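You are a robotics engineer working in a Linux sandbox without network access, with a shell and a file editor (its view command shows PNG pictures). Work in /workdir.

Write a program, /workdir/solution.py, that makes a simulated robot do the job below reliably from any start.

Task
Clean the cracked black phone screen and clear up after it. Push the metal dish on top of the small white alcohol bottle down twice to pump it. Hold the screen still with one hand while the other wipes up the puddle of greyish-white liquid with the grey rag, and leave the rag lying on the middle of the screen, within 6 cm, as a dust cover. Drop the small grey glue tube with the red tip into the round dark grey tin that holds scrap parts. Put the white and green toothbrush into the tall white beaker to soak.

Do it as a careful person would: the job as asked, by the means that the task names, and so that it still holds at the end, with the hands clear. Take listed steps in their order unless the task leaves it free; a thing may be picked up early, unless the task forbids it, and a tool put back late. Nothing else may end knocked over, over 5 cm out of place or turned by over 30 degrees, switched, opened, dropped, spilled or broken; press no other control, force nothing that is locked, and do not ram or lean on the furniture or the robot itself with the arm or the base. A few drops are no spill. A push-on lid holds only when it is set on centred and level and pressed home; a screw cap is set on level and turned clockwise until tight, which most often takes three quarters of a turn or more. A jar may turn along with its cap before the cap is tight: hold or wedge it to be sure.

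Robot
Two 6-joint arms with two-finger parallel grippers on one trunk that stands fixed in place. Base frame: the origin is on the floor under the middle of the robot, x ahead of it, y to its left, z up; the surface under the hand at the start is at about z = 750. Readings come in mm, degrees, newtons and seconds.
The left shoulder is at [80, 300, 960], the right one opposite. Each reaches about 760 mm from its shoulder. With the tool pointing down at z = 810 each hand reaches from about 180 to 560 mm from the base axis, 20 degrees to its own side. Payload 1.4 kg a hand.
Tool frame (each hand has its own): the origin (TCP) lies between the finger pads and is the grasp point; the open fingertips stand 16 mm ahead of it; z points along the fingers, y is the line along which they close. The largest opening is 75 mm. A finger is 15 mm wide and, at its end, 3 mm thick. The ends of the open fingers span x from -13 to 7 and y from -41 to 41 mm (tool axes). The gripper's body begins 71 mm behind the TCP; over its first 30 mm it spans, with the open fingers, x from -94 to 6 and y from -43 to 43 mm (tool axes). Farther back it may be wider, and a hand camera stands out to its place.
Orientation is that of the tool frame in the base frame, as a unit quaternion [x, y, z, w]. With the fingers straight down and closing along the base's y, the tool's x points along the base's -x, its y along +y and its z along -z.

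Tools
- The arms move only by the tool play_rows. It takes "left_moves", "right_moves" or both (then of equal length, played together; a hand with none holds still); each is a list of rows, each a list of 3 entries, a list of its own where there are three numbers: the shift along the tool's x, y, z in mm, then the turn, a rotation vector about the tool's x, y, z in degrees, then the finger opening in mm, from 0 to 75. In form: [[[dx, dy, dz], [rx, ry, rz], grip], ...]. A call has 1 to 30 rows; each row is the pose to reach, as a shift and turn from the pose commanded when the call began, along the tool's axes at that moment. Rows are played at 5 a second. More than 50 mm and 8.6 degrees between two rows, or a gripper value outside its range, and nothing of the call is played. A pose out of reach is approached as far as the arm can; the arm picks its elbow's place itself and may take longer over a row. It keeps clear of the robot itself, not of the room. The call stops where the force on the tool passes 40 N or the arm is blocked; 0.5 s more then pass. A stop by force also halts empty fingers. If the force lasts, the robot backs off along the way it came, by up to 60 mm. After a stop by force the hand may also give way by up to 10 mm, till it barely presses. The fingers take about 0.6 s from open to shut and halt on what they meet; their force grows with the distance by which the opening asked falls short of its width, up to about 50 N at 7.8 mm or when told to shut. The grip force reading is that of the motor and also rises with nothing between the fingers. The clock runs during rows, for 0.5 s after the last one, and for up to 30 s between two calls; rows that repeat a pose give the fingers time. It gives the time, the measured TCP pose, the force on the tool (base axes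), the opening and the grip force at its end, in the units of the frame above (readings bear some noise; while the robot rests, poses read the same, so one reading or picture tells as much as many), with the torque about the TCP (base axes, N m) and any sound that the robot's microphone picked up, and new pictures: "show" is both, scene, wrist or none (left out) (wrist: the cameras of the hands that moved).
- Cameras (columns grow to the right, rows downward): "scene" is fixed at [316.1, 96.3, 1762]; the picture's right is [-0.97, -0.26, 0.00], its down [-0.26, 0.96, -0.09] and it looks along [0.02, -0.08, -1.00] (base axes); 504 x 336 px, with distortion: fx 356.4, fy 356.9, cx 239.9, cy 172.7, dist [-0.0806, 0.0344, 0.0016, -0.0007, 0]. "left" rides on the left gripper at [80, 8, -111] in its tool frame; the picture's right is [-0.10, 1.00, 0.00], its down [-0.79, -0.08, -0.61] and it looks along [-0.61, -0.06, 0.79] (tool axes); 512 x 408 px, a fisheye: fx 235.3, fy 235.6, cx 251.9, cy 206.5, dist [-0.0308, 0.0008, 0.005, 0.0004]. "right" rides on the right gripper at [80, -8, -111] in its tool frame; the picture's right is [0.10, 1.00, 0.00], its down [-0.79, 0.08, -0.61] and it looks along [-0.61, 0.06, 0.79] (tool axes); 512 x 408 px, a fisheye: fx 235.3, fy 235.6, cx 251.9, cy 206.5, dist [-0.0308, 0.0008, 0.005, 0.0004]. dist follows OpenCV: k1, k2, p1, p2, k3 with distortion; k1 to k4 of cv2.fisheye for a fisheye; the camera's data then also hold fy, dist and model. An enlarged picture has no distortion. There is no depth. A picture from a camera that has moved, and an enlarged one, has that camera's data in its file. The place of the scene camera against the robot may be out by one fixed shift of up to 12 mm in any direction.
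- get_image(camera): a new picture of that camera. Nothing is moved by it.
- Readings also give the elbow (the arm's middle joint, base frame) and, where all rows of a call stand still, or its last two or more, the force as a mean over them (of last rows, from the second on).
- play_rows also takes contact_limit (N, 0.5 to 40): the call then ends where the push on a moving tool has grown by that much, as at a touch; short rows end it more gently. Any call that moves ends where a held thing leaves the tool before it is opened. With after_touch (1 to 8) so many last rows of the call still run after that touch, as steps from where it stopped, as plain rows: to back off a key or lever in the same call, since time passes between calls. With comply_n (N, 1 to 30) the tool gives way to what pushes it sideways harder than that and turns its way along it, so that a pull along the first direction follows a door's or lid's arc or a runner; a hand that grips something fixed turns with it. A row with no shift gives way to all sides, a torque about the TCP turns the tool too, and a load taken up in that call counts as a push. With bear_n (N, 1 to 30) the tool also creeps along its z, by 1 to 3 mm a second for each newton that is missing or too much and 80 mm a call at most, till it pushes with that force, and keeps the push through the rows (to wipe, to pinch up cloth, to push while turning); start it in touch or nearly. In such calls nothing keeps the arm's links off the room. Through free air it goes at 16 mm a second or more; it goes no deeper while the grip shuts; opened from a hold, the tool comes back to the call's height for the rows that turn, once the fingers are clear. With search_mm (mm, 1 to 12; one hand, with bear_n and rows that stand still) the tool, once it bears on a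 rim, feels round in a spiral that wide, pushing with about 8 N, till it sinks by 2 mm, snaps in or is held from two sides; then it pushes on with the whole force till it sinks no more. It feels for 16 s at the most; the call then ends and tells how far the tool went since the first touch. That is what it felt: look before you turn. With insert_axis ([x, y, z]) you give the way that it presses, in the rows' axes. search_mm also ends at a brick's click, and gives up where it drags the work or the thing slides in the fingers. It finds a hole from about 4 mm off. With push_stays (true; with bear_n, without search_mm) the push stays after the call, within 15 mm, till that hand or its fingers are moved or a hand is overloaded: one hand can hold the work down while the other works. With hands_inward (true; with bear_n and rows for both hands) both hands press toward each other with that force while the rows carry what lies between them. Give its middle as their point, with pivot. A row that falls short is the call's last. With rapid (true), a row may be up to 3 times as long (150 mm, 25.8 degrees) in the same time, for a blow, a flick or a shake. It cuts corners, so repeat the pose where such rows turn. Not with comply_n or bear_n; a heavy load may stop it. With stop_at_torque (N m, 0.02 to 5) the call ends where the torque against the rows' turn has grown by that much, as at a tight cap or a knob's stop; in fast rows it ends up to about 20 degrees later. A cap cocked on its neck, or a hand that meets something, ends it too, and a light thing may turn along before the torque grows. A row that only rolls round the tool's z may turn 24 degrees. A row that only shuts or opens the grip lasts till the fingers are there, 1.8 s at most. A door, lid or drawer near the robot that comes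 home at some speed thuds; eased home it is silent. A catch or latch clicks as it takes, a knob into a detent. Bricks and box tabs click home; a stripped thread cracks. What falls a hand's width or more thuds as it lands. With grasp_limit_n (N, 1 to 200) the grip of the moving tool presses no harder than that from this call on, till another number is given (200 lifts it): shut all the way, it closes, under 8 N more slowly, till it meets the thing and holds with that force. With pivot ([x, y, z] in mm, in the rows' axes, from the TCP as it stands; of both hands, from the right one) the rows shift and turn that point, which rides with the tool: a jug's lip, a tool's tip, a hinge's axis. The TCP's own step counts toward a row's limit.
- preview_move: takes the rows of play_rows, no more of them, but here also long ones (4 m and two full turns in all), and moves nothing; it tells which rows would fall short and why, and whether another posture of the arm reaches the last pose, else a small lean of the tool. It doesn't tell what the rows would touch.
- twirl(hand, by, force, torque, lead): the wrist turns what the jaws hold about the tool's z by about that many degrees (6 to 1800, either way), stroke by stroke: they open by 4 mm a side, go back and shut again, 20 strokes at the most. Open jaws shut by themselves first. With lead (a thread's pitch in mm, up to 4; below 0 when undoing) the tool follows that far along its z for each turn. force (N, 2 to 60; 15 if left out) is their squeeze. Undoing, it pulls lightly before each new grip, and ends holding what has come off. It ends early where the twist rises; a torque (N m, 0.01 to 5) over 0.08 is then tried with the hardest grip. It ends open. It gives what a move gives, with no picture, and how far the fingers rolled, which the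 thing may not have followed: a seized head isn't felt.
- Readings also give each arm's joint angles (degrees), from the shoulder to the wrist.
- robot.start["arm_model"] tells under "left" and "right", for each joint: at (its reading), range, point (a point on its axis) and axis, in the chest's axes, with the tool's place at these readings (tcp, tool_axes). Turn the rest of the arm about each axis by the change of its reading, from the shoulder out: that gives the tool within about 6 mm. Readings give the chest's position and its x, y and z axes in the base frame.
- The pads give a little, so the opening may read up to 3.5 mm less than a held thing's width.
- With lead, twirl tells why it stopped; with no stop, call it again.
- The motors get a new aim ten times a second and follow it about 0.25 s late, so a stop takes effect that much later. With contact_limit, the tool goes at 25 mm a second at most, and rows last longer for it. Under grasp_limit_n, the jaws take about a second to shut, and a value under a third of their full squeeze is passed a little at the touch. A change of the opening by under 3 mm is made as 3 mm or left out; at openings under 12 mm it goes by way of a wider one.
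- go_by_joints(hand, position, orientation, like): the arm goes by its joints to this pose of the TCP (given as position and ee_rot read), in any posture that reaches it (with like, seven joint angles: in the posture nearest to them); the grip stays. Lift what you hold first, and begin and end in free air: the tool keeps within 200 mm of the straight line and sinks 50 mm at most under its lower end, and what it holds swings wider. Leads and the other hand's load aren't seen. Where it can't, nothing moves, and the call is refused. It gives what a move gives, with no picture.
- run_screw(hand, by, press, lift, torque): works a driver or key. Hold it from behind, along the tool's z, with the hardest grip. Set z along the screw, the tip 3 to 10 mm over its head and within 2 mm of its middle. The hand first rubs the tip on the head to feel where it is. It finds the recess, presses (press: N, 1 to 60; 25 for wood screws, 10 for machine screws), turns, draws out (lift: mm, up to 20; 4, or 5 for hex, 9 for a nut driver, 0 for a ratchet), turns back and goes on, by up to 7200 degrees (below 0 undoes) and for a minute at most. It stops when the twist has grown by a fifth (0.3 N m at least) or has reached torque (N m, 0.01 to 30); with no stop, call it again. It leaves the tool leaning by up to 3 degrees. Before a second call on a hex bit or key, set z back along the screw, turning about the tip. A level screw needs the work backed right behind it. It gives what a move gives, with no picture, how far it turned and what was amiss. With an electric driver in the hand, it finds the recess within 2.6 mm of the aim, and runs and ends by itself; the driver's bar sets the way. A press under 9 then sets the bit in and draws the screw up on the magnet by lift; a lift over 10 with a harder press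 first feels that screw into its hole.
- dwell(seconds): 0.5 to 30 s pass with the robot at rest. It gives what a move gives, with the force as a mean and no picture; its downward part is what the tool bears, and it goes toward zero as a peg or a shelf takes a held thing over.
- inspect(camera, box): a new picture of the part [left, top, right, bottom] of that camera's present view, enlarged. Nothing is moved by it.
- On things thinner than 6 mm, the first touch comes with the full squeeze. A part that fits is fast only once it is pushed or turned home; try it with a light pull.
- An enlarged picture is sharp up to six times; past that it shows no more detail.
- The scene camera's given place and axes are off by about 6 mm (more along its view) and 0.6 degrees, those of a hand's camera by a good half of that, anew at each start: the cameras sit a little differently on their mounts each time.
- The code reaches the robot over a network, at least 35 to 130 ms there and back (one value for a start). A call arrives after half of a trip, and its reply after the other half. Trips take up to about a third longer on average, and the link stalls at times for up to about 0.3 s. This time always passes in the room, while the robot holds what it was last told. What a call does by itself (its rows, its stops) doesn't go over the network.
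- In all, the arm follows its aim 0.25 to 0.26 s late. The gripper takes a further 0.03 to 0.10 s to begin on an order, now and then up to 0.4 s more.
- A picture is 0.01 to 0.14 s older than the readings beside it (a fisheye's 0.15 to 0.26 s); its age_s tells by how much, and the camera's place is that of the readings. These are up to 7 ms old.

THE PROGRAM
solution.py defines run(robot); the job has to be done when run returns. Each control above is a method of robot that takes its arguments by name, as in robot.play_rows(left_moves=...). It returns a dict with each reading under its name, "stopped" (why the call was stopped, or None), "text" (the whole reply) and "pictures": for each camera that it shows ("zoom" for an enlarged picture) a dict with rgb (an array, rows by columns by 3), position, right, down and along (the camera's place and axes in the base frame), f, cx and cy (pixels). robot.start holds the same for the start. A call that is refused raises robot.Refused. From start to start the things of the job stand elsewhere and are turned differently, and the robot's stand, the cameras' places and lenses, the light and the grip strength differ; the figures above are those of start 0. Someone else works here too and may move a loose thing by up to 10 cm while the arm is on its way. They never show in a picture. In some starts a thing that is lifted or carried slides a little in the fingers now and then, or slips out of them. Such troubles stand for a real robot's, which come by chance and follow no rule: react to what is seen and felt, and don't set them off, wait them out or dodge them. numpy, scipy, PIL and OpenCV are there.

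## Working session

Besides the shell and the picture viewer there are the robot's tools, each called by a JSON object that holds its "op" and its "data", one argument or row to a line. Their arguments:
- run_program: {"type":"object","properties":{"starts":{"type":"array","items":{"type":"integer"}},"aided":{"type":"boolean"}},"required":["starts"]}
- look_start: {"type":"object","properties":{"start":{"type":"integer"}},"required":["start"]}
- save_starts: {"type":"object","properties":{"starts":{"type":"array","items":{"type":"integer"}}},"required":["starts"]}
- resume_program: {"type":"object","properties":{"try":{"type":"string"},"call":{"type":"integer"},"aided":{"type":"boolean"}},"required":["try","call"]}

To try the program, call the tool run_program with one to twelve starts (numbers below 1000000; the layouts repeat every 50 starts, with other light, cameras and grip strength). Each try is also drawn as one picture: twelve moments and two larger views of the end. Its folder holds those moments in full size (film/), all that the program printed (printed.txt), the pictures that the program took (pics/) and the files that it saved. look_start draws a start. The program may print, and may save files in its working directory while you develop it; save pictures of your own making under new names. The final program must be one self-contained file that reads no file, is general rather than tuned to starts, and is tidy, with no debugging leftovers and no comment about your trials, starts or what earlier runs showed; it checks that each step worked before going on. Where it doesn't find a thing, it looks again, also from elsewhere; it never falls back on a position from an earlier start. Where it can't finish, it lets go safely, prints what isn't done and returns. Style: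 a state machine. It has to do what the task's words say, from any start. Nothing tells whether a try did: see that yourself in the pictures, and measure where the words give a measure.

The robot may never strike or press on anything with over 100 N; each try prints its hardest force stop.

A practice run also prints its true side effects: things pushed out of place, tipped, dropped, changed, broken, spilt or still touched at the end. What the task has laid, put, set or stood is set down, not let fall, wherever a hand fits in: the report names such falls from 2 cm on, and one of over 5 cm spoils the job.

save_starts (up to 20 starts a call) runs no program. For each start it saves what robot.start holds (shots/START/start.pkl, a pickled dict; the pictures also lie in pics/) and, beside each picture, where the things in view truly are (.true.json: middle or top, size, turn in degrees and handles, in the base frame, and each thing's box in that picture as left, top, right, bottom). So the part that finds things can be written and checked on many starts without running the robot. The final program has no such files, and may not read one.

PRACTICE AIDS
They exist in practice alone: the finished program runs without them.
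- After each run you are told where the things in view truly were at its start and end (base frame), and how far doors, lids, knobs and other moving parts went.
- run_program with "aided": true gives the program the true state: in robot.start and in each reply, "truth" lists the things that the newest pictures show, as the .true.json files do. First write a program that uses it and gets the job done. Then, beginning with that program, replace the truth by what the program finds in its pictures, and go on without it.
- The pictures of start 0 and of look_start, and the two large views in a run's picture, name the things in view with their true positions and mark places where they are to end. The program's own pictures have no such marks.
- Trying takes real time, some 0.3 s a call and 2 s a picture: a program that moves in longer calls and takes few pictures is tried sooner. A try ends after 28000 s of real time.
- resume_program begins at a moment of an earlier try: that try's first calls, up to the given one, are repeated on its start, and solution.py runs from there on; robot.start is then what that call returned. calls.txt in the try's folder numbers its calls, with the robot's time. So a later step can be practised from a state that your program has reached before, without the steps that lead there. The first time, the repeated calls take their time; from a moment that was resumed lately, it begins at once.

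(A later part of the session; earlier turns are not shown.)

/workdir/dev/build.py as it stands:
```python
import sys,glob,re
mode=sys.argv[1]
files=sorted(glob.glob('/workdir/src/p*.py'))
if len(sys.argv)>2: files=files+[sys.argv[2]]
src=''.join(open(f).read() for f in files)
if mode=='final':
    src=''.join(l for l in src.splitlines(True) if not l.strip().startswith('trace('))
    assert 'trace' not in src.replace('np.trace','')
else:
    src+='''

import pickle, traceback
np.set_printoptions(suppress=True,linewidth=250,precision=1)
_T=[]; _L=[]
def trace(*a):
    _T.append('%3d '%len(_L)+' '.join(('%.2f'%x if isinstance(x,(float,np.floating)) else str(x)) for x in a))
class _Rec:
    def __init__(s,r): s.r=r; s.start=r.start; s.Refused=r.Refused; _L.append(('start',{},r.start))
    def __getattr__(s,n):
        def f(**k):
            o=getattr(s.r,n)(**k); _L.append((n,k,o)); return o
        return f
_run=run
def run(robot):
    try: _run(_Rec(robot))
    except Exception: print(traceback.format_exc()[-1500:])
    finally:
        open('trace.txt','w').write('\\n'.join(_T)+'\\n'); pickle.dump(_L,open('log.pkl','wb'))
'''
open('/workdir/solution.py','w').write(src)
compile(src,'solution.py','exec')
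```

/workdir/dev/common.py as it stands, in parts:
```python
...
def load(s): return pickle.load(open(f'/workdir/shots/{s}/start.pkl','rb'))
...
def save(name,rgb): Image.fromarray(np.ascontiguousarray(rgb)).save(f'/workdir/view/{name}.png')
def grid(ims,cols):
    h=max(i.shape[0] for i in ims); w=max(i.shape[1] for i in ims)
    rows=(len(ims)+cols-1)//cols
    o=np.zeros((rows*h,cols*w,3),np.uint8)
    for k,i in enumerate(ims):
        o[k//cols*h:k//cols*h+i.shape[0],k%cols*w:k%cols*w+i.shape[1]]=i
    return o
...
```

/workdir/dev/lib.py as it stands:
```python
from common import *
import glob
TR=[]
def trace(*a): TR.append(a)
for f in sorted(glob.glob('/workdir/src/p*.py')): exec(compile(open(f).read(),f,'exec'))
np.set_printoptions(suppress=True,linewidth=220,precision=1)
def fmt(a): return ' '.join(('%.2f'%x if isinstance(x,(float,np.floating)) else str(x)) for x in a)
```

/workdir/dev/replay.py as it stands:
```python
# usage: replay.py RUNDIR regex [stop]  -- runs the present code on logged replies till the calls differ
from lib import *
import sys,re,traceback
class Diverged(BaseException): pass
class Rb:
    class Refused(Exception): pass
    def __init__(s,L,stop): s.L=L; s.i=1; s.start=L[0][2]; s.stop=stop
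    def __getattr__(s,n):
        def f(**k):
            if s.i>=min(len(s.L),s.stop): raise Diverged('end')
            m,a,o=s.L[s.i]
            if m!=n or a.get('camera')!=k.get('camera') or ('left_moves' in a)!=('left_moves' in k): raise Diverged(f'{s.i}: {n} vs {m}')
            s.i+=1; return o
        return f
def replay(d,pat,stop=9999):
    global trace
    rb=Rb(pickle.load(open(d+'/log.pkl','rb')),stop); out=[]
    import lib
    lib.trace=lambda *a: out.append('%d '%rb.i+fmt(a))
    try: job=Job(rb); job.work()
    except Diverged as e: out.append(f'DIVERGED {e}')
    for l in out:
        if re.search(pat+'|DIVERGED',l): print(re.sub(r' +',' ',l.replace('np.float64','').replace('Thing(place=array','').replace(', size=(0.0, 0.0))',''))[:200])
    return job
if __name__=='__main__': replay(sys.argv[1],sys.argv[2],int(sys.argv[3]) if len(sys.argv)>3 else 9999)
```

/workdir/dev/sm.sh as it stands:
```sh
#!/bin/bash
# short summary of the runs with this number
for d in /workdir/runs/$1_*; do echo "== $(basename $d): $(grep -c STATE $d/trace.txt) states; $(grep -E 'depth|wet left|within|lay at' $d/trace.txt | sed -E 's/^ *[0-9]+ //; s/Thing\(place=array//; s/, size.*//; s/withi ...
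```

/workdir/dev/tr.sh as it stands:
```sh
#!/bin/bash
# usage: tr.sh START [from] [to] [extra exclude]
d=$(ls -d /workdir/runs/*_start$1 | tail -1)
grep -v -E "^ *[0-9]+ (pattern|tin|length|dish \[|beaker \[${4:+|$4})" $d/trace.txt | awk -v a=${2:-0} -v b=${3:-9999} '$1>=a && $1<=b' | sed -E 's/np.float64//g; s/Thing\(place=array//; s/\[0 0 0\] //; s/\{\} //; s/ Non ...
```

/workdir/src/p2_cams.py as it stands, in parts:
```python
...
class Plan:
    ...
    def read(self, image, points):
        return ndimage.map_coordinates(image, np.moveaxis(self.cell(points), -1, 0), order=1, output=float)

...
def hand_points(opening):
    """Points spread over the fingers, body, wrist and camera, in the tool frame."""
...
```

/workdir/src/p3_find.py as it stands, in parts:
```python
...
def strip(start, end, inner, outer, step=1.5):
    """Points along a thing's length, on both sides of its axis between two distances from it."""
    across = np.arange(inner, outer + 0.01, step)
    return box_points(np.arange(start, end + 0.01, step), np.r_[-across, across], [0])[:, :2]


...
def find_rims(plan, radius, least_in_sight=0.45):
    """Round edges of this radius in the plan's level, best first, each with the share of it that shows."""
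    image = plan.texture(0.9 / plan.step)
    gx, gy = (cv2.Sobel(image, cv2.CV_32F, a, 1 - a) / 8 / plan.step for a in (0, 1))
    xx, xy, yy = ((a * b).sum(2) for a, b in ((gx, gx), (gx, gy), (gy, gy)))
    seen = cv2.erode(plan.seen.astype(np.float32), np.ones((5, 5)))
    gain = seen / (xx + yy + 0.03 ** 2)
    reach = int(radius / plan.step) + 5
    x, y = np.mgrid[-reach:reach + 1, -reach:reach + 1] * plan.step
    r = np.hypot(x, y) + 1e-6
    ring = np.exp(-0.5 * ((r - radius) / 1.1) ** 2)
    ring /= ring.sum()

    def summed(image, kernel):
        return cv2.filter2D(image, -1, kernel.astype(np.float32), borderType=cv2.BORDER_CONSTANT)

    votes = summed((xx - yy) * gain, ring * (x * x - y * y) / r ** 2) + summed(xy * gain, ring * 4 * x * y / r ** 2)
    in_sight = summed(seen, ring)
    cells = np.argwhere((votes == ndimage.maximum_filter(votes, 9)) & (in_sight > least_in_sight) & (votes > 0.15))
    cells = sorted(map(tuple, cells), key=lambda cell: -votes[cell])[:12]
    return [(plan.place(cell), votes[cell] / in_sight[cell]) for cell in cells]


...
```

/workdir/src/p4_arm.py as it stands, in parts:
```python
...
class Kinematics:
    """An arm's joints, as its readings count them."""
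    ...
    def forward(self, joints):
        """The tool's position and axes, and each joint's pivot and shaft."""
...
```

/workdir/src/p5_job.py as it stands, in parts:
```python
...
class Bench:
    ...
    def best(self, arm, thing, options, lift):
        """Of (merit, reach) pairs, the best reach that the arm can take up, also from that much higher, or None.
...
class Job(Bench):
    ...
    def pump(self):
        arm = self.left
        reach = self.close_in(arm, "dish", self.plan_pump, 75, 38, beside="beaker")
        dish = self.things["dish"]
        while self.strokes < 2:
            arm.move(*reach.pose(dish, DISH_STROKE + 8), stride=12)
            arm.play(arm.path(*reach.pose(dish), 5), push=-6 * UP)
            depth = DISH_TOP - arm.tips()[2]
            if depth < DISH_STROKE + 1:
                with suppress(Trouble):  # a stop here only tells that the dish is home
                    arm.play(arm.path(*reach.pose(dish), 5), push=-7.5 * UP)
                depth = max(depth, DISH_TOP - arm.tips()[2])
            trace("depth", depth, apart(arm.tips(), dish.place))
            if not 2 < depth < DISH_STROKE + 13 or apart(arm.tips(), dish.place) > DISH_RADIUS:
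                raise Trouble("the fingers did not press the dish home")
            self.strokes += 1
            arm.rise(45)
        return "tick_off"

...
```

View /workdir/view/g1.png

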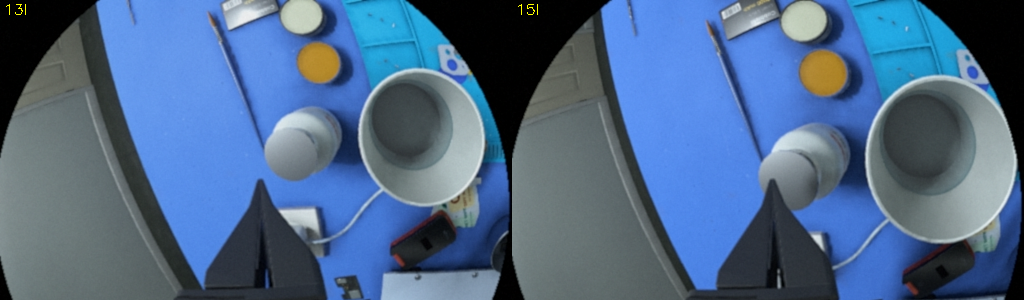

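```bash
cd /workdir/dev; cat > c6.py <<'E'
from replay import *
import lib
cap=[]
o=lib.find_rims
def fr(plan,radius,least=0.45):
    r=o(plan,radius,least)
    if radius==24: cap.append((plan,o(plan,radius,0.2)))
    return r
lib.find_rims=fr
replay('../runs/014_start56','zzz',16)
ims=[]
for p,r in cap[1:3]:
    im=p.rgb.copy(); im[~p.seen]//=3; ims.append(cv2.resize(im[::-1,::-1],None,fx=1.6,fy=1.6)); print([(x[0][:2],round(float(x[1]),2)) for x in r[:4]])
save('g1',grid(ims,2))
E
python3 c6.py
```

```text
DIVERGED end
[(array([624.4,   9.2]), 0.65), (array([570. , -60.4]), 0.48), (array([578., -50.]), 0.43), (array([601.2,  -3.6]), 0.41)]
[(array([574.8, -46. ]), 0.46), (array([566.8, -58. ]), 0.43), (array([622.,  10.]), 0.61), (array([607.6,   1.2]), 0.44)]
```

View /workdir/view/g1.png

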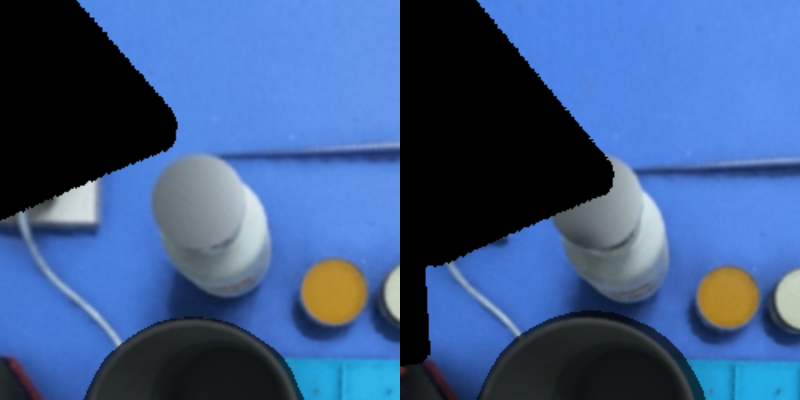

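```bash
cd /workdir; python3 - <<'E'
def sub(f,a,b):
    s=open(f).read(); assert s.count(a)==1,(f,a[:50],s.count(a)); open(f,'w').write(s.replace(a,b))
sub('src/p3_find.py',"key=lambda cell: -votes[cell])[:12]","key=lambda cell: -votes[cell] / np.sqrt(in_sight[cell]))[:12]")
sub('src/p5_job.py','self.plan_pump, 75, 38,','self.plan_pump, 75, 44,')
E
cd dev; python3 build.py dev
```

```text
(no output)
```

{"op": "run_program", "data": {
  "starts": [56,58,61,64,66,67]
}}

```text
start 56: the program ran to its end; ended at 272 s after 147 calls; force stops 0; side effects: none; picture: runs/015_start56/film.png
truly, at the start (base frame, mm): alcohol dish middle [625.0, 25.0, 843.0], slid to -0.0 (shut 0.0, open 7.0); grey cleaning rag middle [283.0, -199.0, 767.0], its own corners [[252.0, -185.0, 762.0], [267.0, -173.0, 756.0], [258.0, -184.0, 756.0], [260.0, -199.0, 755.0]], 30% lying open; cracked phone screen middle [297.0, -87.0, 754.0], turned -93.0 degrees; small glue tube middle [312.0, 118.0, 754.0], turned -1.0 degrees; scrap tin middle [350.0, 185.0, 768.0], turned -90.0 degrees; cleaning brush middle [408.0, -224.0, 761.0], turned 45.0 degrees; waste water beaker middle [515.0, 20.0, 811.0], turned -90.0 degrees; flux syringe middle [380.0, -317.0, 759.0], turned 26.0 degrees; flux brush middle [402.0, -294.0, 756.0], turned 26.0 degrees; cross precision screwdriver middle [387.0, -290.0, 759.0], turned 26.0 degrees; steel probe middle [398.0, -274.0, 755.0], turned 18.0 degrees; nylon pry stick middle [402.0, -260.0, 754.0], turned 26.0 degrees; tweezer leaf middle [339.0, -279.0, 757.0], turned to -0.0 degrees (shut 0.0, open 3.0); black tweezers middle [337.0, -282.0, 754.0], turned -132.0 degrees; dead camera module middle [350.0, 202.0, 757.0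], turned -90.0 degrees; phone circuit board middle [475.0, -224.0, 754.0], turned -92.0 degrees
truly, at the end (base frame, mm): alcohol dish middle [633.0, 21.0, 843.0], slid to -0.0 (shut 0.0, open 7.0); grey cleaning rag middle [300.0, -93.0, 772.0], its own corners [[269.0, -83.0, 781.0], [289.0, -66.0, 777.0], [279.0, -71.0, 771.0], [276.0, -79.0, 760.0]], 28% lying open; cracked phone screen middle [298.0, -88.0, 754.0], turned -93.0 degrees; small glue tube middle [344.0, 182.0, 761.0], turned -21.0 degrees; scrap tin middle [350.0, 185.0, 768.0], turned -90.0 degrees; cleaning brush middle [520.0, 23.0, 819.0], turned -138.0 degrees; waste water beaker middle [515.0, 20.0, 811.0], turned -90.0 degrees; microscope head middle [417.0, 470.0, 961.0], slid to 30.0 (shut 0.0, open 30.0); focus knob middle [472.0, 438.0, 962.0], turned to 269.8 degrees (shut 0.0, open 270.0); heat switch middle [300.0, -475.0, 811.0], turned to -9.0 degrees (shut -9.0, open 9.0); tweezer leaf middle [338.0, -279.0, 757.0], turned to -0.0 degrees (shut 0.0, open 3.0); cross precision screwdriver middle [387.0, -290.0, 759.0], turned 26.0 degrees; vacuum switch middle [300.0, -505.0, 811.0], turned to -9.0 degrees (shut -9.0, open 9.0); flux syringe middle [380.0, -317.0, 759.0], turned 26.0 degrees; black tweezers middle [336.0, -282.0, 754.0], turned -131.0 degrees; flux brush middle [402.0, -294.0, 756.0], turned 26.0 degrees
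truly, parts that move: alcohol dish slides from 0 (shut) to 7 (open) mm: -0 at the start, -0 to 7 on the way, -0 at the end; tweezer leaf turns from 0 (shut) to 3 (open) degrees: -0 at the start, -0 to -0 on the way, -0 at the end; microscope head slides from 0 (shut) to 30 (open) mm: 30 at the start, 30 to 30 on the way, 30 at the end; focus knob turns from 0 (shut) to 270 (open) degrees: 269.8 at the start, 269.8 to 269.8 on the way, 269.8 at the end; heat switch turns from -9 (shut) to 9 (open) degrees: -9 at the start, -9 to -9 on the way, -9 at the end; vacuum switch turns from -9 (shut) to 9 (open) degrees: -9 at the start, -9 to -9 on the way, -9 at the end; flip phone lid turns from 0 (shut) to 160 (open) degrees: -0 at the start, -0 to -0 on the way, -0 at the end
The job is done.

start 58: the program ran to its end; ended at 273 s after 151 calls; force stops 0; side effects: none; picture: runs/015_start58/film.png
truly, at the start (base frame, mm): alcohol dish middle [625.0, 75.0, 843.0], slid to -0.0 (shut 0.0, open 7.0); grey cleaning rag middle [283.0, -149.0, 767.0], its own corners [[252.0, -135.0, 762.0], [267.0, -123.0, 756.0], [258.0, -134.0, 756.0], [260.0, -149.0, 755.0]], 30% lying open; cracked phone screen middle [297.0, -37.0, 754.0], turned -93.0 degrees; small glue tube middle [346.0, 158.0, 754.0], turned -49.0 degrees; scrap tin middle [350.0, 235.0, 768.0], turned -90.0 degrees; cleaning brush middle [408.0, -174.0, 761.0], turned 45.0 degrees; waste water beaker middle [515.0, 70.0, 811.0], turned -90.0 degrees; flux syringe middle [380.0, -267.0, 759.0], turned 26.0 degrees; cross precision screwdriver middle [387.0, -240.0, 759.0], turned 26.0 degrees; flux brush middle [402.0, -244.0, 756.0], turned 26.0 degrees; dead camera module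 middle [350.0, 252.0, 757.0], turned -90.0 degrees; steel probe middle [398.0, -224.0, 755.0], turned 18.0 degrees; dead camera module middle [358.0, 235.0, 757.0], turned -70.0 degrees; tweezer leaf middle [339.0, -229.0, 757.0], turned to -0.0 degrees (shut 0.0, open 3.0); nylon pry stick middle [402.0, -210.0, 754.0], turned 26.0 degrees; star precision screwdriver middle [500.0, -345.0, 755.0], turned -6.0 degrees
truly, at the end (base frame, mm): alcohol dish middle [632.0, 71.0, 843.0], slid to -0.0 (shut 0.0, open 7.0); grey cleaning rag middle [296.0, -39.0, 771.0], its own corners [[268.0, -22.0, 774.0], [288.0, -13.0, 764.0], [275.0, -18.0, 759.0], [274.0, -29.0, 759.0]], 27% lying open; cracked phone screen middle [300.0, -40.0, 754.0], turned -94.0 degrees; small glue tube middle [345.0, 231.0, 761.0], turned -18.0 degrees; scrap tin middle [350.0, 235.0, 768.0], turned -90.0 degrees; cleaning brush middle [519.0, 74.0, 819.0], turned -152.0 degrees; waste water beaker middle [515.0, 70.0, 811.0], turned -90.0 degrees; microscope head middle [417.0, 520.0, 961.0], slid to 30.0 (shut 0.0, open 30.0); focus knob middle [472.0, 488.0, 962.0], turned to 269.8 degrees (shut 0.0, open 270.0); heat switch middle [300.0, -425.0, 811.0], turned to -9.0 degrees (shut -9.0, open 9.0); vacuum switch middle [300.0, -455.0, 811.0], turned to -9.0 degrees (shut -9.0, open 9.0); flux syringe middle [380.0, -267.0, 759.0], turned 26.0 degrees; cross precision screwdriver middle [387.0, -240.0, 759.0], turned 26.0 degrees; tweezer leaf middle [339.0, -229.0, 757.0], turned to -0.0 degrees (shut 0.0, open 3.0); dead camera module middle [350.0, 252.0, 757.0], turned -90.0 degrees; black tweezers middle [336.0, -232.0, 754.0], turned -131.0 degrees
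truly, parts that move: alcohol dish slides from 0 (shut) to 7 (open) mm: -0 at the start, -0 to 7 on the way, -0 at the end; tweezer leaf turns from 0 (shut) to 3 (open) degrees: -0 at the start, -0 to -0 on the way, -0 at the end; microscope head slides from 0 (shut) to 30 (open) mm: 30 at the start, 30 to 30 on the way, 30 at the end; focus knob turns from 0 (shut) to 270 (open) degrees: 269.8 at the start, 269.8 to 269.8 on the way, 269.8 at the end; heat switch turns from -9 (shut) to 9 (open) degrees: -9 at the start, -9 to -9 on the way, -9 at the end; vacuum switch turns from -9 (shut) to 9 (open) degrees: -9 at the start, -9 to -9 on the way, -9 at the end; flip phone lid turns from 0 (shut) to 160 (open) degrees: -0 at the start, -0 to -0 on the way, -0 at the end
The job is done.

start 61: the program ran to its end; ended at 277 s after 146 calls; force stops 0; side effects: none; picture: runs/015_start61/film.png
truly, at the start (base frame, mm): alcohol dish middle [675.0, 25.0, 843.0], slid to -0.0 (shut 0.0, open 7.0); grey cleaning rag middle [333.0, -199.0, 767.0], its own corners [[302.0, -185.0, 762.0], [317.0, -173.0, 756.0], [308.0, -184.0, 756.0], [310.0, -199.0, 755.0]], 30% lying open; cracked phone screen middle [347.0, -87.0, 754.0], turned -93.0 degrees; small glue tube middle [389.0, 111.0, 754.0], turned 21.0 degrees; scrap tin middle [400.0, 185.0, 768.0], turned -90.0 degrees; cleaning brush middle [458.0, -224.0, 761.0], turned 45.0 degrees; waste water beaker middle [565.0, 20.0, 811.0], turned -90.0 degrees; cross precision screwdriver middle [437.0, -290.0, 759.0], turned 26.0 degrees; tweezer leaf middle [389.0, -279.0, 757.0], turned to -0.0 degrees (shut 0.0, open 3.0); flux syringe middle [430.0, -317.0, 759.0], turned 26.0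 degrees; black tweezers middle [387.0, -282.0, 754.0], turned -132.0 degrees; flux brush middle [452.0, -294.0, 756.0], turned 26.0 degrees; steel probe middle [448.0, -274.0, 755.0], turned 18.0 degrees; nylon pry stick middle [452.0, -260.0, 754.0], turned 26.0 degrees; dead camera module middle [400.0, 202.0, 757.0], turned -90.0 degrees; dead camera module middle [408.0, 185.0, 757.0], turned -70.0 degrees
truly, at the end (base frame, mm): alcohol dish middle [678.0, 24.0, 843.0], slid to -0.0 (shut 0.0, open 7.0); grey cleaning rag middle [351.0, -97.0, 771.0], its own corners [[320.0, -91.0, 781.0], [338.0, -74.0, 780.0], [329.0, -74.0, 771.0], [328.0, -80.0, 760.0]], 29% lying open; cracked phone screen middle [348.0, -88.0, 754.0], turned -93.0 degrees; small glue tube middle [395.0, 182.0, 761.0], turned -27.0 degrees; scrap tin middle [400.0, 185.0, 768.0], turned -90.0 degrees; cleaning brush middle [568.0, 25.0, 819.0], turned -148.0 degrees; waste water beaker middle [565.0, 20.0, 811.0], turned -90.0 degrees; microscope head middle [467.0, 470.0, 961.0], slid to 30.0 (shut 0.0, open 30.0); focus knob middle [522.0, 438.0, 962.0], turned to 269.8 degrees (shut 0.0, open 270.0); heat switch middle [350.0, -475.0, 811.0], turned to -9.0 degrees (shut -9.0, open 9.0); vacuum switch middle [350.0, -505.0, 811.0], turned to -9.0 degrees (shut -9.0, open 9.0); tweezer leaf middle [389.0, -279.0, 757.0], turned to -0.0 degrees (shut 0.0, open 3.0); black tweezers middle [386.0, -282.0, 754.0], turned -131.0 degrees; cross precision screwdriver middle [437.0, -290.0, 759.0], turned 26.0 degrees; flux syringe middle [430.0, -317.0, 759.0], turned 26.0 degrees; flux brush middle [452.0, -294.0, 756.0], turned 26.0 degrees
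truly, parts that move: alcohol dish slides from 0 (shut) to 7 (open) mm: -0 at the start, -0 to 7 on the way, -0 at the end; tweezer leaf turns from 0 (shut) to 3 (open) degrees: -0 at the start, -0 to -0 on the way, -0 at the end; heat switch turns from -9 (shut) to 9 (open) degrees: -9 at the start, -9 to -9 on the way, -9 at the end; microscope head slides from 0 (shut) to 30 (open) mm: 30 at the start, 30 to 30 on the way, 30 at the end; focus knob turns from 0 (shut) to 270 (open) degrees: 269.8 at the start, 269.8 to 269.8 on the way, 269.8 at the end; vacuum switch turns from -9 (shut) to 9 (open) degrees: -9 at the start, -9 to -9 on the way, -9 at the end; flip phone lid turns from 0 (shut) to 160 (open) degrees: -0 at the start, -0 to -0 on the way, -0 at the end
The job is done.

start 64: the program ran to its end; ended at 274 s after 150 calls; force stops 0; side effects: none; picture: runs/015_start64/film.png
truly, at the start (base frame, mm): alcohol dish middle [675.0, 125.0, 843.0], slid to -0.0 (shut 0.0, open 7.0); grey cleaning rag middle [333.0, -99.0, 767.0], its own corners [[302.0, -85.0, 762.0], [317.0, -73.0, 756.0], [308.0, -84.0, 756.0], [310.0, -99.0, 755.0]], 30% lying open; cracked phone screen middle [347.0, 13.0, 754.0], turned -93.0 degrees; small glue tube middle [391.0, 202.0, 754.0], turned 15.0 degrees; scrap tin middle [400.0, 285.0, 768.0], turned -90.0 degrees; cleaning brush middle [458.0, -124.0, 761.0], turned 45.0 degrees; waste water beaker middle [565.0, 120.0, 811.0], turned -90.0 degrees; heat switch middle [350.0, -375.0, 811.0], turned to -9.0 degrees (shut -9.0, open 9.0); dead camera module middle [400.0, 302.0, 757.0], turned -90.0 degrees; dead camera module middle [408.0, 285.0, 757.0], turned -70.0 degrees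; dead camera module middle [400.0, 268.0, 757.0], turned -50.0 degrees; vacuum switch middle [350.0, -405.0, 811.0], turned to -9.0 degrees (shut -9.0, open 9.0); flux syringe middle [430.0, -217.0, 759.0], turned 26.0 degrees; cross precision screwdriver middle [437.0, -190.0, 759.0], turned 26.0 degrees; flux brush middle [452.0, -194.0, 756.0], turned 26.0 degrees; double wipe sachet middle [488.0, 231.0, 751.0], turned -74.0 degrees
truly, at the end (base frame, mm): alcohol dish middle [683.0, 122.0, 843.0], slid to -0.0 (shut 0.0, open 7.0); grey cleaning rag middle [346.0, 10.0, 771.0], its own corners [[316.0, 23.0, 775.0], [336.0, 37.0, 764.0], [325.0, 32.0, 759.0], [323.0, 19.0, 760.0]], 28% lying open; cracked phone screen middle [347.0, 12.0, 754.0], turned -93.0 degrees; small glue tube middle [396.0, 292.0, 762.0], turned -3.0 degrees; scrap tin middle [400.0, 285.0, 768.0], turned -90.0 degrees; cleaning brush middle [569.0, 124.0, 819.0], turned -146.0 degrees; waste water beaker middle [565.0, 120.0, 811.0], turned -90.0 degrees; heat switch middle [350.0, -375.0, 811.0], turned to -9.0 degrees (shut -9.0, open 9.0); vacuum switch middle [350.0, -405.0, 811.0], turned to -9.0 degrees (shut -9.0, open 9.0); microscope head middle [467.0, 570.0, 961.0], slid to 30.0 (shut 0.0, open 30.0); focus knob middle [522.0, 538.0, 962.0], turned to 269.8 degrees (shut 0.0, open 270.0); temperature dial middle [349.0, -525.0, 818.0], turned to -0.0 degrees (shut 0.0, open 270.0); dead camera module middle [400.0, 302.0, 757.0], turned -90.0 degrees; heated screen separator middle [412.0, -455.0, 790.0], turned -90.0 degrees; dead camera module middle [400.0, 268.0, 757.0], turned -50.0 degrees; dead camera module middle [408.0, 285.0, 757.0], turned -70.0 degrees
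truly, parts that move: alcohol dish slides from 0 (shut) to 7 (open) mm: -0 at the start, -0 to 7 on the way, -0 at the end; heat switch turns from -9 (shut) to 9 (open) degrees: -9 at the start, -9 to -9 on the way, -9 at the end; vacuum switch turns from -9 (shut) to 9 (open) degrees: -9 at the start, -9 to -9 on the way, -9 at the end; tweezer leaf turns from 0 (shut) to 3 (open) degrees: -0 at the start, -0 to -0 on the way, -0 at the end; microscope head slides from 0 (shut) to 30 (open) mm: 30 at the start, 30 to 30 on the way, 30 at the end; focus knob turns from 0 (shut) to 270 (open) degrees: 269.8 at the start, 269.8 to 269.8 on the way, 269.8 at the end; temperature dial turns from 0 (shut) to 270 (open) degrees: -0 at the start, -0 to -0 on the way, -0 at the end; flip phone lid turns from 0 (shut) to 160 (open) degrees: -0 at the start, -0 to -0 on the way, -0 at the end
The job is done.

start 66: the program ran to its end; ended at 314 s after 226 calls; force stops 0; side effects: none; picture: runs/015_start66/film.png
truly, at the start (base frame, mm): alcohol dish middle [625.0, 125.0, 843.0], slid to -0.0 (shut 0.0, open 7.0); grey cleaning rag middle [283.0, -99.0, 767.0], its own corners [[252.0, -85.0, 762.0], [267.0, -73.0, 756.0], [258.0, -84.0, 756.0], [260.0, -99.0, 755.0]], 30% lying open; cracked phone screen middle [297.0, 13.0, 754.0], turned -93.0 degrees; small glue tube middle [330.0, 216.0, 754.0], turned -164.0 degrees; scrap tin middle [350.0, 285.0, 768.0], turned -90.0 degrees; cleaning brush middle [408.0, -124.0, 761.0], turned 45.0 degrees; waste water beaker middle [515.0, 120.0, 811.0], turned -90.0 degrees; dead camera module middle [358.0, 285.0, 757.0], turned -70.0 degrees; dead camera module middle [350.0, 302.0, 757.0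], turned -90.0 degrees; dead camera module middle [350.0, 268.0, 757.0], turned -50.0 degrees; heat switch middle [300.0, -375.0, 811.0], turned to -9.0 degrees (shut -9.0, open 9.0); flux syringe middle [380.0, -217.0, 759.0], turned 26.0 degrees; star precision screwdriver middle [500.0, -295.0, 755.0], turned -6.0 degrees; double wipe sachet middle [438.0, 231.0, 751.0], turned -74.0 degrees; flip phone lid middle [496.0, 282.0, 764.0], turned to -0.0 degrees (shut 0.0, open 160.0); flat precision screwdriver middle [505.0, -322.0, 755.0], turned 3.0 degrees
truly, at the end (base frame, mm): alcohol dish middle [625.0, 125.0, 843.0], slid to -0.0 (shut 0.0, open 7.0); grey cleaning rag middle [294.0, 1.0, 769.0], its own corners [[260.0, -5.0, 776.0], [280.0, 23.0, 776.0], [272.0, 28.0, 762.0], [271.0, 18.0, 759.0]], 34% lying open; cracked phone screen middle [298.0, 12.0, 754.0], turned -93.0 degrees; small glue tube middle [330.0, 216.0, 754.0], turned -164.0 degrees; scrap tin middle [350.0, 285.0, 768.0], turned -90.0 degrees; cleaning brush middle [519.0, 123.0, 819.0], turned -140.0 degrees; waste water beaker middle [515.0, 120.0, 811.0], turned -90.0 degrees; heat switch middle [300.0, -375.0, 811.0], turned to -9.0 degrees (shut -9.0, open 9.0); vacuum switch middle [300.0, -405.0, 811.0], turned to -9.0 degrees (shut -9.0, open 9.0); focus knob middle [472.0, 538.0, 962.0], turned to 269.8 degrees (shut 0.0, open 270.0); microscope head middle [417.0, 570.0, 961.0], slid to 30.0 (shut 0.0, open 30.0); heated screen separator middle [362.0, -455.0, 790.0], turned -90.0 degrees; temperature dial middle [299.0, -525.0, 818.0], turned to -0.0 degrees (shut 0.0, open 270.0); dead camera module middle [350.0, 302.0, 757.0], turned -90.0 degrees; dead camera module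 middle [358.0, 285.0, 757.0], turned -70.0 degrees; flux syringe middle [380.0, -217.0, 759.0], turned 26.0 degrees
truly, parts that move: alcohol dish slides from 0 (shut) to 7 (open) mm: -0 at the start, -0 to 7 on the way, -0 at the end; heat switch turns from -9 (shut) to 9 (open) degrees: -9 at the start, -9 to -9 on the way, -9 at the end; flip phone lid turns from 0 (shut) to 160 (open) degrees: -0 at the start, -0 to -0 on the way, -0 at the end; vacuum switch turns from -9 (shut) to 9 (open) degrees: -9 at the start, -9 to -9 on the way, -9 at the end; tweezer leaf turns from 0 (shut) to 3 (open) degrees: -0 at the start, -0 to -0 on the way, -0 at the end; microscope head slides from 0 (shut) to 30 (open) mm: 30 at the start, 30 to 30 on the way, 30 at the end; focus knob turns from 0 (shut) to 270 (open) degrees: 269.8 at the start, 269.8 to 269.8 on the way, 269.8 at the end; temperature dial turns from 0 (shut) to 270 (open) degrees: -0 at the start, -0 to -0 on the way, -0 at the end
Not done: drop the glue tube into the tin (something holds the left hand back).

start 67: the program ran to its end; ended at 273 s after 150 calls; force stops 0; side effects: none; picture: runs/015_start67/film.png
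truly, at the start (base frame, mm): alcohol dish middle [625.0, 25.0, 843.0], slid to -0.0 (shut 0.0, open 7.0); grey cleaning rag middle [283.0, -199.0, 767.0], its own corners [[252.0, -185.0, 762.0], [267.0, -173.0, 756.0], [258.0, -184.0, 756.0], [260.0, -199.0, 755.0]], 30% lying open; cracked phone screen middle [297.0, -87.0, 754.0], turned -93.0 degrees; small glue tube middle [309.0, 103.0, 754.0], turned 124.0 degrees; scrap tin middle [350.0, 185.0, 768.0], turned -90.0 degrees; cleaning brush middle [408.0, -224.0, 761.0], turned 45.0 degrees; waste water beaker middle [515.0, 20.0, 811.0], turned -90.0 degrees; flux syringe middle [380.0, -317.0, 759.0], turned 26.0 degrees; flux brush middle [402.0, -294.0, 756.0], turned 26.0 degrees; cross precision screwdriver middle [387.0, -290.0, 759.0], turned 26.0 degrees; steel probe middle [398.0, -274.0, 755.0], turned 18.0 degrees; nylon pry stick middle [402.0, -260.0, 754.0], turned 26.0 degrees; tweezer leaf middle [339.0, -279.0, 757.0], turned to -0.0 degrees (shut 0.0, open 3.0); black tweezers middle [337.0, -282.0, 754.0], turned -132.0 degrees; dead camera module middle [350.0, 202.0, 757.0], turned -90.0 degrees; phone circuit board middle [475.0, -224.0, 754.0], turned -92.0 degrees
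truly, at the end (base frame, mm): alcohol dish middle [633.0, 19.0, 843.0], slid to -0.0 (shut 0.0, open 7.0); grey cleaning rag middle [296.0, -87.0, 772.0], its own corners [[266.0, -73.0, 772.0], [284.0, -64.0, 759.0], [275.0, -67.0, 757.0], [275.0, -80.0, 758.0]], 27% lying open; cracked phone screen middle [298.0, -89.0, 754.0], turned -93.0 degrees; small glue tube middle [344.0, 179.0, 761.0], turned 155.0 degrees; scrap tin middle [350.0, 185.0, 768.0], turned -90.0 degrees; cleaning brush middle [519.0, 23.0, 819.0], turned -143.0 degrees; waste water beaker middle [515.0, 20.0, 811.0], turned -90.0 degrees; microscope head middle [417.0, 470.0, 961.0], slid to 30.0 (shut 0.0, open 30.0); focus knob middle [472.0, 438.0, 962.0], turned to 269.8 degrees (shut 0.0, open 270.0); heat switch middle [300.0, -475.0, 811.0], turned to -9.0 degrees (shut -9.0, open 9.0); vacuum switch middle [300.0, -505.0, 811.0], turned to -9.0 degrees (shut -9.0, open 9.0); tweezer leaf middle [338.0, -279.0, 757.0], turned to -0.0 degrees (shut 0.0, open 3.0); cross precision screwdriver middle [387.0, -290.0, 759.0], turned 26.0 degrees; flux syringe middle [380.0, -317.0, 759.0], turned 26.0 degrees; black tweezers middle [336.0, -282.0, 754.0], turned -131.0 degrees; video microscope middle [403.0, 426.0, 893.0], turned -90.0 degrees
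truly, parts that move: alcohol dish slides from 0 (shut) to 7 (open) mm: -0 at the start, -0 to 7 on the way, -0 at the end; tweezer leaf turns from 0 (shut) to 3 (open) degrees: -0 at the start, -0 to -0 on the way, -0 at the end; microscope head slides from 0 (shut) to 30 (open) mm: 30 at the start, 30 to 30 on the way, 30 at the end; focus knob turns from 0 (shut) to 270 (open) degrees: 269.8 at the start, 269.8 to 269.8 on the way, 269.8 at the end; heat switch turns from -9 (shut) to 9 (open) degrees: -9 at the start, -9 to -9 on the way, -9 at the end; vacuum switch turns from -9 (shut) to 9 (open) degrees: -9 at the start, -9 to -9 on the way, -9 at the end; flip phone lid turns from 0 (shut) to 160 (open) degrees: -0 at the start, -0 to -0 on the way, -0 at the end
The job is done.
```

```bash
cd /workdir/dev; ./sm.sh 015
```

```text
== 015_start56: 27 states; depth 10 4;depth 11 2;wet left 0;red 10;green 0;lay at ([ 274.6, -269.7, 762. ]), yaw=270;green 341;red 44;green 342;
== 015_start58: 27 states; depth 8 1;depth 8 3;wet left 0;red 26;green 0;lay at ([ 356.2, -106.9, 762. ]), yaw=96;green 396;red 51;green 396;
== 015_start61: 27 states; depth 11 4;depth 10 3;wet left 0;red 32;green 0;lay at ([ 338.7, -286. , 762. ]), yaw=264;green 304;red 53;green 303;
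== 015_start64: 27 states; depth 10 1;depth 10 3;wet left 0;red 28;green 0;lay at ([421.7, 50.6, 762. ]), yaw=108;green 384;red 49;green 384;
== 015_start66: 35 states; depth 8 4;depth 8 4;wet left 0;red 0;red 0;red 0;green 0;lay at ([404.2, -7.2, 762. ]), yaw=336;green 398;green 396;
 80 TROUBLE something holds the left hand back
106 TROUBLE something holds the left hand back
132 TROUBLE something holds the left hand back
158 TROUBLE something holds the left hand back
== 015_start67: 27 states; depth 8 2;depth 8 3;wet left 0;red 65;green 0;lay at ([ 284.9, -297.2, 762. ]), yaw=270;green 336;red 58;green 335;
```

```bash
cd /workdir/dev; ./tr.sh 66 66 82 | cut -c1-150; python3 - <<'E'
import pickle,numpy as np
L=pickle.load(open('/workdir/runs/015_start66/log.pkl','rb'))
for i in range(74,81): 
    o=L[i][2]
    if 'left_joint angles' in o: print(i,L[i][0],o['left_joint angles'],o['left_elbow'],o['text'][:0])
E
./tr.sh 67 10 20 'learn|spot' | cut -c1-150
```

```text
 66 play right 10 tips [274.4 20.6 788.5] miss [-1.9 -1.8 -1.4] F [-2.6 -3.3 0.9] w 8.40 t131.30
 67 play right 7 tips [275. 21.3 761.3] miss [-1.5 -1.2 -0.6] F [-0.4 -0.9 3.1] w 8.40 t133.30
 68 play right 4 tips [276. 26.3 762.2] miss [1.1 4.7 0.7] F [-1.3 -0.4 2.7] w 45.10 t134.80
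 69 play right 8 tips [274.4 20.5 827.8] miss [-1.6 -5.4 -4.1] F [0.8 0.2 -2.8] w 45.10 t137.00
 70 learn right [274.3 17.4 843.5] sd [1.6 1.4 1.9 0.3 0.4 0.2] -> [0.6 -0.8 -0.5 -0.2 -0.1 -0.1] [0.6 0.8 0.9 0.2 0.2 0.1]
 70 travel right [300. -325. 1080.] levels 1 gap 59.34
 71 play right 30 tips [305.6 -320. 1070.3] miss [-3.3 1.7 5.6] F [-1.5 2.1 -2.9] w 45.10 t144.20
 72 play right 2 tips [308. -325.6 1067.] miss [-1.1 -0.5 0.2] F [0. 1.6 -1.6] w 45.10 t145.20
 73 play left 4 tips [275.8 79.9 756.4] miss [-0.6 -1.6 2.] F [-1.6 0.6 3.3] w 0.00 t146.60
 74 play left 7 tips [276.3 82.1 810.6] miss [0.5 2. -0.8] F [-0.5 0.4 -3.1] w 0.00 t148.50
 74 spot rag ([278.5, 14.2, 768.]), yaw=(-167.5), size=((65.0), (39.5)))
 74 STATE tick_off
 74 STATE choose
 74 STATE take_tube
 74 best 16.60 (array([-14., -0., -0.]), 30, array([26.8, 11. , 152.3, -7.1, 109.4, 40.]))
 74 travel left [287.4 216.4 842.6] levels 1 gap 32.74
 75 play left 16 tips [294.9 219.8 829.4] miss [-0.3 1. 0.6] F [3. -1.1 0.1] w 30.10 t152.40
 76 learn left [287.2 217.4 843.2] sd [2. 1.9 2.2 0.4 0.5 0.4] -> [0. 0.3 0.8 -0.2 -0. 0.2] [0.5 0.6 0.7 0.2 0.2 0.2]
 76 spot tube ([309.2, 223.1, 754.]), yaw=(16.4)
 76 spot tin ([328., 290., 785.]), yaw=0.0
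 77 play left 6 tips [294.4 220.5 792.2] miss [-1.4 1.1 8.4] F [-0.4 -0.4 3.1] w 30.10 t154.40
 78 learn left [286.8 218.1 806.1] sd [1.3 1.1 1.2 0.3 0.3 0.3] -> [0.2 -0.4 0.9 -0.1 -0.1 -0.] [0.6 0.5 0.6 0.2 0.2 0.2]
 78 spot tube ([309.4, 223.2, 754.]), yaw=(16.7)
 78 spot tin ([327., 290., 785.]), yaw=0.0
 79 play left 7 tips [294.5 220. 793.1] miss [-1.5 0.8 27.6] F [0.3 0.6 2.] w 30.10 t155.80
 80 play left 7 tips [294.5 220.1 793.1] miss [-1.5 0.9 27.6] F [-1.1 0.5 0.9] w 30.10 t156.70
 80 TROUBLE something holds the left hand back
 80 STATE recover
 81 play left 6 tips [295.8 219.8 840.3] miss [1.1 -0.3 2.2] F [0.5 0.2 -1.6] w 30.10 t158.50
 81 travel left [300. 325. 1080.] levels 1 gap 51.72
 82 play left 24 tips [310. 323.1 1068.] miss [0.8 -1.9 1.1] F [-1.9 -1.9 -3.4] w 30.10 t163.90
 82 STATE choose
 82 STATE take_tube
74 play_rows [27.0, -6.6, 0.0, 145.3, 17.0, 109.9, 39.8] [51.0, 305.0, 1221.9] 
76 play_rows [26.9, 1.2, 0.0, 149.3, 5.9, 109.9, 39.7] [83.1, 288.0, 1224.0] 
78 play_rows [26.9, 1.2, 0.0, 149.3, 5.9, 109.9, 39.7] [83.1, 288.0, 1224.0] 
79 play_rows [26.9, 1.2, 0.0, 149.3, 5.9, 109.9, 39.7] [83.1, 288.0, 1224.0] 
80 play_rows [26.9, -7.9, 0.0, 143.9, 19.9, 109.9, 39.6] [45.1, 307.1, 1221.0] 
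 10 STATE tick_off
 10 STATE choose
 10 STATE pump
 10 best 14.01 (array([-0., 0., 0.]), 0.0, array([20.4, 58.6, 55.6, 35.3, 85.6, 102.2]))
 10 travel left [621.6 23.8 926.9] levels 1 gap 28.42
 11 play left 30 tips [587.9 58.1 932.9] miss [-0.6 0.8 0.2] F [-10.4 3.7 -3.2] w 0.00 t23.20
 12 play left 9 tips [628.9 20.3 914.5] miss [0.4 0.8 1.5] F [-8.4 3.1 -1.5] w 0.00 t25.60
 14 play left 5 tips [626.6 15.6 876.2] miss [-2.3 -1.8 -5.8] F [1.9 0.1 -1.3] w 0.00 t28.00
 16 play left 6 tips [626.4 17.6 852.8] miss [-0.3 0.3 -0.2] F [7.5 -3. -0.1] w 0.00 t30.20
 17 play left 7 [-0. -0. -6.] tips [624.2 17.8 836.3] miss [-2.4 0.5 -1.7] F [6.6 -2.1 8.3] w 0.00 t32.20
 17 depth 8.65 2.64
 18 play left 4 tips [625.4 17.4 839.3] miss [1. -0.3 2.9] F [-5.6 1.6 0.9] w 0.00 t33.60
 19 play left 6 tips [625. 17.9 882.7] miss [-0.3 0.4 -1.5] F [-8.3 2.9 -2.1] w 0.00 t35.40
 20 play left 6 tips [627.1 17.4 854.8] miss [0.3 0.1 1.8] F [-0.3 -0.4 1.] w 0.00 t37.20
```

```bash
cd /workdir/dev; python3 - <<'E'
import pickle,numpy as np,glob,re
L=pickle.load(open('/workdir/runs/015_start66/log.pkl','rb'))
print(L[78][2]['text'][:420]); print(list(L[78][2].keys()))
from collections import Counter
c=Counter(); mx=[]
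for d in sorted(glob.glob('/workdir/runs/01[1-5]_*')):
    L=pickle.load(open(d+'/log.pkl','rb')); m=[0,0]
    for i,(n,k,o) in enumerate(L):
        if n=='play_rows':
            t=o['text'].split('\n')[0]; c[re.sub(r'[-0-9.]+','#',t)[:200]]+=1
            m=[max(m[0],o['left_joint angles'][3]),max(m[1],o['right_joint angles'][3])]
    mx.append((d[-7:],m))
for k,v in c.most_common(): print(v,k)
print(mx)
E
```

```text
time_s: 155.8
left_position: [308.4, 207.6, 806.6]
left_ee_rot: [-0.143, 0.954, 0.031, 0.261]
left_wrist_force: [0.3, 0.6, 2.0]
left_torque: [-0.02, 0.01, -0.04]
left_gripper_width: 30.1
left_gripper_force: 0.1
left_joint angles: [26.9, 1.2, 0.0, 149.3, 5.9, 109.9, 39.7]
left_elbow: [83.1, 288.0, 1224.0]
left hand out of reach, approached as far as the arm can: row 2 (row 2: the arm would meet the robot's body; short
['stopped', 'text', 'time_s', 'left_position', 'left_ee_rot', 'left_wrist_force', 'left_torque', 'left_gripper_width', 'left_gripper_force', 'left_joint angles', 'left_elbow', 'left hand out of reach, approached as far as the arm can', 'right_position', 'right_ee_rot', 'right_wrist_force', 'right_torque', 'right_gripper_width', 'right_gripper_force', 'right_joint angles', 'right_elbow', "left joints allow a turn about the tool's z of", 'chest position', 'chest axes', 'pictures']
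2388 time_s: #
[('_start0', [106.4, 137.2]), ('_start1', [115.9, 135.5]), ('start10', [113.8, 134.3]), ('start12', [127.4, 104.1]), ('_start2', [131.5, 134.8]), ('_start3', [117.2, 135.3]), ('_start9', [113.3, 123.8]), ('_start1', [116.2, 133.9]), ('start13', [119.4, 122.5]), ('_start4', [115.9, 137.0]), ('_start5', [139.6, 121.2]), ('start13', [119.1, 123.7]), ('start15', [106.2, 122.8]), ('start22', [129.2, 144.5]), ('start25', [113.4, 118.0]), ('start56', [126.2, 136.9]), ('start57', [138.7, 133.2]), ('start56', [126.4, 149.2]), ('start58', [119.2, 130.6]), ('start61', [106.0, 140.3]), ('start64', [115.1, 112.6]), ('start66', [149.5, 121.5]), ('start67', [115.4, 144.4])]
```

```bash
cd /workdir/dev; python3 - <<'E'
import pickle,numpy as np,glob,re
from collections import Counter
for d in sorted(glob.glob('/workdir/runs/01[1-5]_*')):
    L=pickle.load(open(d+'/log.pkl','rb')); n_=0
    for i,(n,k,o) in enumerate(L):
        for key in o:
            if 'out of reach' in key or ('left' not in key and 'right' not in key and key not in ('stopped','text','time_s','chest position','chest axes','pictures','truth','arm_model')):
                n_+=1
                if n_<3: print(d[-11:],i,key[:22],str(o[key])[:260],o.get(key[:5].strip()+'_joint angles'))
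E
```

```text
/011_start0 3 taken  None
/011_start0 4 2.81 times; it has an   None
/012_start1 3 taken  None
/012_start1 4 2.86 times; it has an   None
012_start10 3 taken  None
012_start10 4 2.82 times; it has an   None
012_start12 3 taken  None
012_start12 4 2.92 times; it has an   None
/012_start2 3 taken  None
/012_start2 4 2.92 times; it has an   None
/012_start3 3 taken  None
/012_start3 4 2.91 times; it has an   None
/012_start9 3 taken  None
/012_start9 4 2.89 times; it has an   None
/013_start1 3 taken  None
/013_start1 4 2.86 times; it has an   None
013_start13 3 taken  None
013_start13 4 2.86 times; it has an   None
/013_start4 3 taken  None
/013_start4 4 2.89 times; it has an   None
/013_start5 3 taken  None
/013_start5 4 2.94 times; it has an   None
014_start13 3 taken  None
014_start13 4 2.86 times; it has an   None
014_start15 3 taken  None
014_start15 4 2.91 times; it has an   None
014_start22 3 taken  None
014_start22 4 2.89 times; it has an   None
014_start25 3 taken  None
014_start25 4 2.93 times; it has an   None
014_start56 3 taken  None
014_start56 4 2.90 times; it has an   None
014_start57 3 taken  None
014_start57 4 2.90 times; it has an   None
015_start56 3 taken  None
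015_start56 4 2.90 times; it has an   None
015_start58 3 taken  None
015_start58 4 2.90 times; it has an   None
015_start61 3 taken  None
015_start61 4 2.85 times; it has an   None
015_start64 3 taken  None
015_start64 4 2.84 times; it has an   None
015_start66 3 taken  None
015_start66 4 2.89 times; it has an   None
015_start67 3 taken  None
015_start67 4 2.82 times; it has an   None
```

```bash
cd /workdir/dev; python3 - <<'E'
import pickle,numpy as np,glob,re
for d in sorted(glob.glob('/workdir/runs/01[1-5]_*')):
    L=pickle.load(open(d+'/log.pkl','rb')); n_=0
    for i,(n,k,o) in enumerate(L):
        for key in o:
            if 'out of reach' in key:
                n_+=1
                if n_<3: print(d[-11:],i,key[:5],str(o[key])[:200],o.get(key[:5].strip()+'_joint angles'))
E
```

```text
015_start66 76 left  row 5 (row 5: the arm would meet the robot's body; short by 8.0 mm and 0.0 degrees) [26.9, 1.2, 0.0, 149.3, 5.9, 109.9, 39.7]
015_start66 78 left  row 2 (row 2: the arm would meet the robot's body; short by 5.0 mm and 0.0 degrees) [26.9, 1.2, 0.0, 149.3, 5.9, 109.9, 39.7]
```

```bash
cd /workdir/dev; cat > c7.py <<'E'
from lib import *
rows=[]
for d in sorted(glob.glob('/workdir/runs/01[1-5]_*')):
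    L=pickle.load(open(d+'/log.pkl','rb'))
    for name in ('left','right'):
        K=Kinematics(L[0][2],name); best=None
        for i,(n,k,o) in enumerate(L):
            if n=='play_rows' and name+'_moves' in k:
                p=np.array(o[name+'_position']); A=Rotation.from_quat(o[name+'_ee_rot']).as_matrix()
                P=p+hand_points(30)@A.T; j=np.array(o[name+'_joint angles'])[K.real]; piv=K.forward(j)[2]
                r=(piv[3:,0].min(),P[np.argmin(P[:,0])],piv[3],piv[4],j,d[-11:],name,i)
                if best is None or r[0]<best[0]: best=r
        rows.append(best)
rows.sort(key=lambda r:r[0])
for r in rows[:9]: print(fmt(r))
print(K.pivots)
E
python3 c7.py
```

```text
161.18 [ 116.9 -332.4 1128.8] [ 161.2 -312.5 1305.7] [ 238.8 -322.  1275.4] [ -7.  -31.8 106.8  64.2  87.3  -2.2] 015_start61 right 69
164.37 [ 115.5  316.1 1126.9] [ 164.4  322.6 1303.2] [ 239.8  339.  1270.4] [-12.2 -31.1 107.2  65.   82.6 -11.2] /013_start4 left 90
172.05 [ 122.6  307.  1127.1] [ 172.   314.9 1303.2] [ 248.6  325.2 1270.4] [ -7.6 -29.9 106.7  64.3  86.7  -8.4] /013_start5 left 94
172.75 [ 126.9  317.8 1126.7] [ 172.7  328.9 1303.6] [ 248.   348.1 1271.8] [-14.3 -29.2 106.3  63.3  79.9 -10.6] 014_start56 left 130
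172.83 [ 122.7 -308.2 1130.4] [ 172.8 -314.  1306. ] [ 249.4 -323.5 1273. ] [ -7.1 -29.5 105.8  64.9  87.7  -8.8] /012_start2 right 66
173.03 [ 125.9  319.  1128.2] [ 173.   330.2 1304.5] [ 247.9  350.2 1272.1] [-14.9 -29.  106.   63.8  79.2 -11. ] 015_start56 left 90
177.17 [ 122.1 -343.5 1129.8] [ 177.2 -317.1 1303.2] [ 252.4 -327.9 1267.9] [ -8.2 -28.9 106.2  65.7  85.2  -6.3] /011_start0 right 67
177.69 [ 125.  -339.1 1131.4] [ 177.7 -314.6 1305.8] [ 253.6 -324.  1271.5] [ -7.1 -28.6 105.5  65.3  86.1  -4.6] /012_start3 right 64
177.95 [ 124.2 -338.8 1131. ] [ 177.9 -316.4 1305.6] [ 253.3 -326.8 1270.5] [ -7.9 -28.5 105.5  65.8  83.7  -4.9] /013_start4 right 69
[[  60.2 -300.   919.1]
 [  80.2 -300.   960. ]
 [ 199.3 -300.1 1195.6]
 [ 441.3 -300.4 1124.4]
 [ 480.4 -300.4 1050.2]
 [ 440.7 -300.2 1015.1]]
```

```bash
cd /workdir/dev; sed -i "s/r=(piv\[3:,0\].min(),P\[np.argmin(P\[:,0\])\],piv\[3\],piv\[4\],j/r=(min(piv[3:,0].min()-40,P[:,0].min())+1000*(p[2]>900),P[np.argmin(P[:,0])],piv[3],piv[4],piv[5],j[2]/; s/^print(K.pivots)//" c7.py; python3 c7.py
```

```text
150.60 [150.6 183.3 906.7] [ 234.9  211.  1078. ] [ 294.2  180.8 1026.8] [279.7 201.7 980.3] 145.30 015_start66 left 74
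154.77 [ 154.8 -130.1  903. ] [ 293.  -135.6 1014.4] [ 334.4 -106.3  947.5] [ 304.  -121.3  906.8] 130.60 015_start58 right 57
155.36 [ 155.4 -186.   904.5] [ 295.  -186.7 1015.1] [ 338.8 -165.6  946.7] [ 304.5 -174.6  907.3] 136.60 015_start56 right 57
155.58 [ 155.6 -187.   904.2] [ 294.3 -188.5 1015.9] [ 338.7 -167.5  947.9] [ 304.7 -176.   908.3] 136.90 014_start56 right 97
165.97 [166.  -87.2 874.4] [ 308.6  -89.7 1014.4] [345.1 -58.8 945.3] [314.9 -77.8 906.1] 119.90 015_start66 right 58
167.25 [ 167.3 -136.1  877.8] [ 314.9 -138.4 1012.5] [ 352.1 -114.7  941.2] [ 317.5 -129.8  903.9] 126.40 014_start22 right 55
167.50 [167.5 -85.5 881.1] [ 315.  -102.8 1010.2] [351.6 -74.5 940.1] [318.4 -90.7 902.1] 120.90 /013_start5 right 57
168.96 [ 169.  -179.2  875.6] [ 316.8 -186.8 1010. ] [ 356.7 -169.2  938.4] [ 319.5 -177.7  901.6] 132.00 015_start67 right 58
179.07 [179.1 229.5 911.3] [ 332.9  201.3 1042.8] [366.6 189.1 967. ] [327.7 202.2 933.6] 127.50 014_start22 left 84
```

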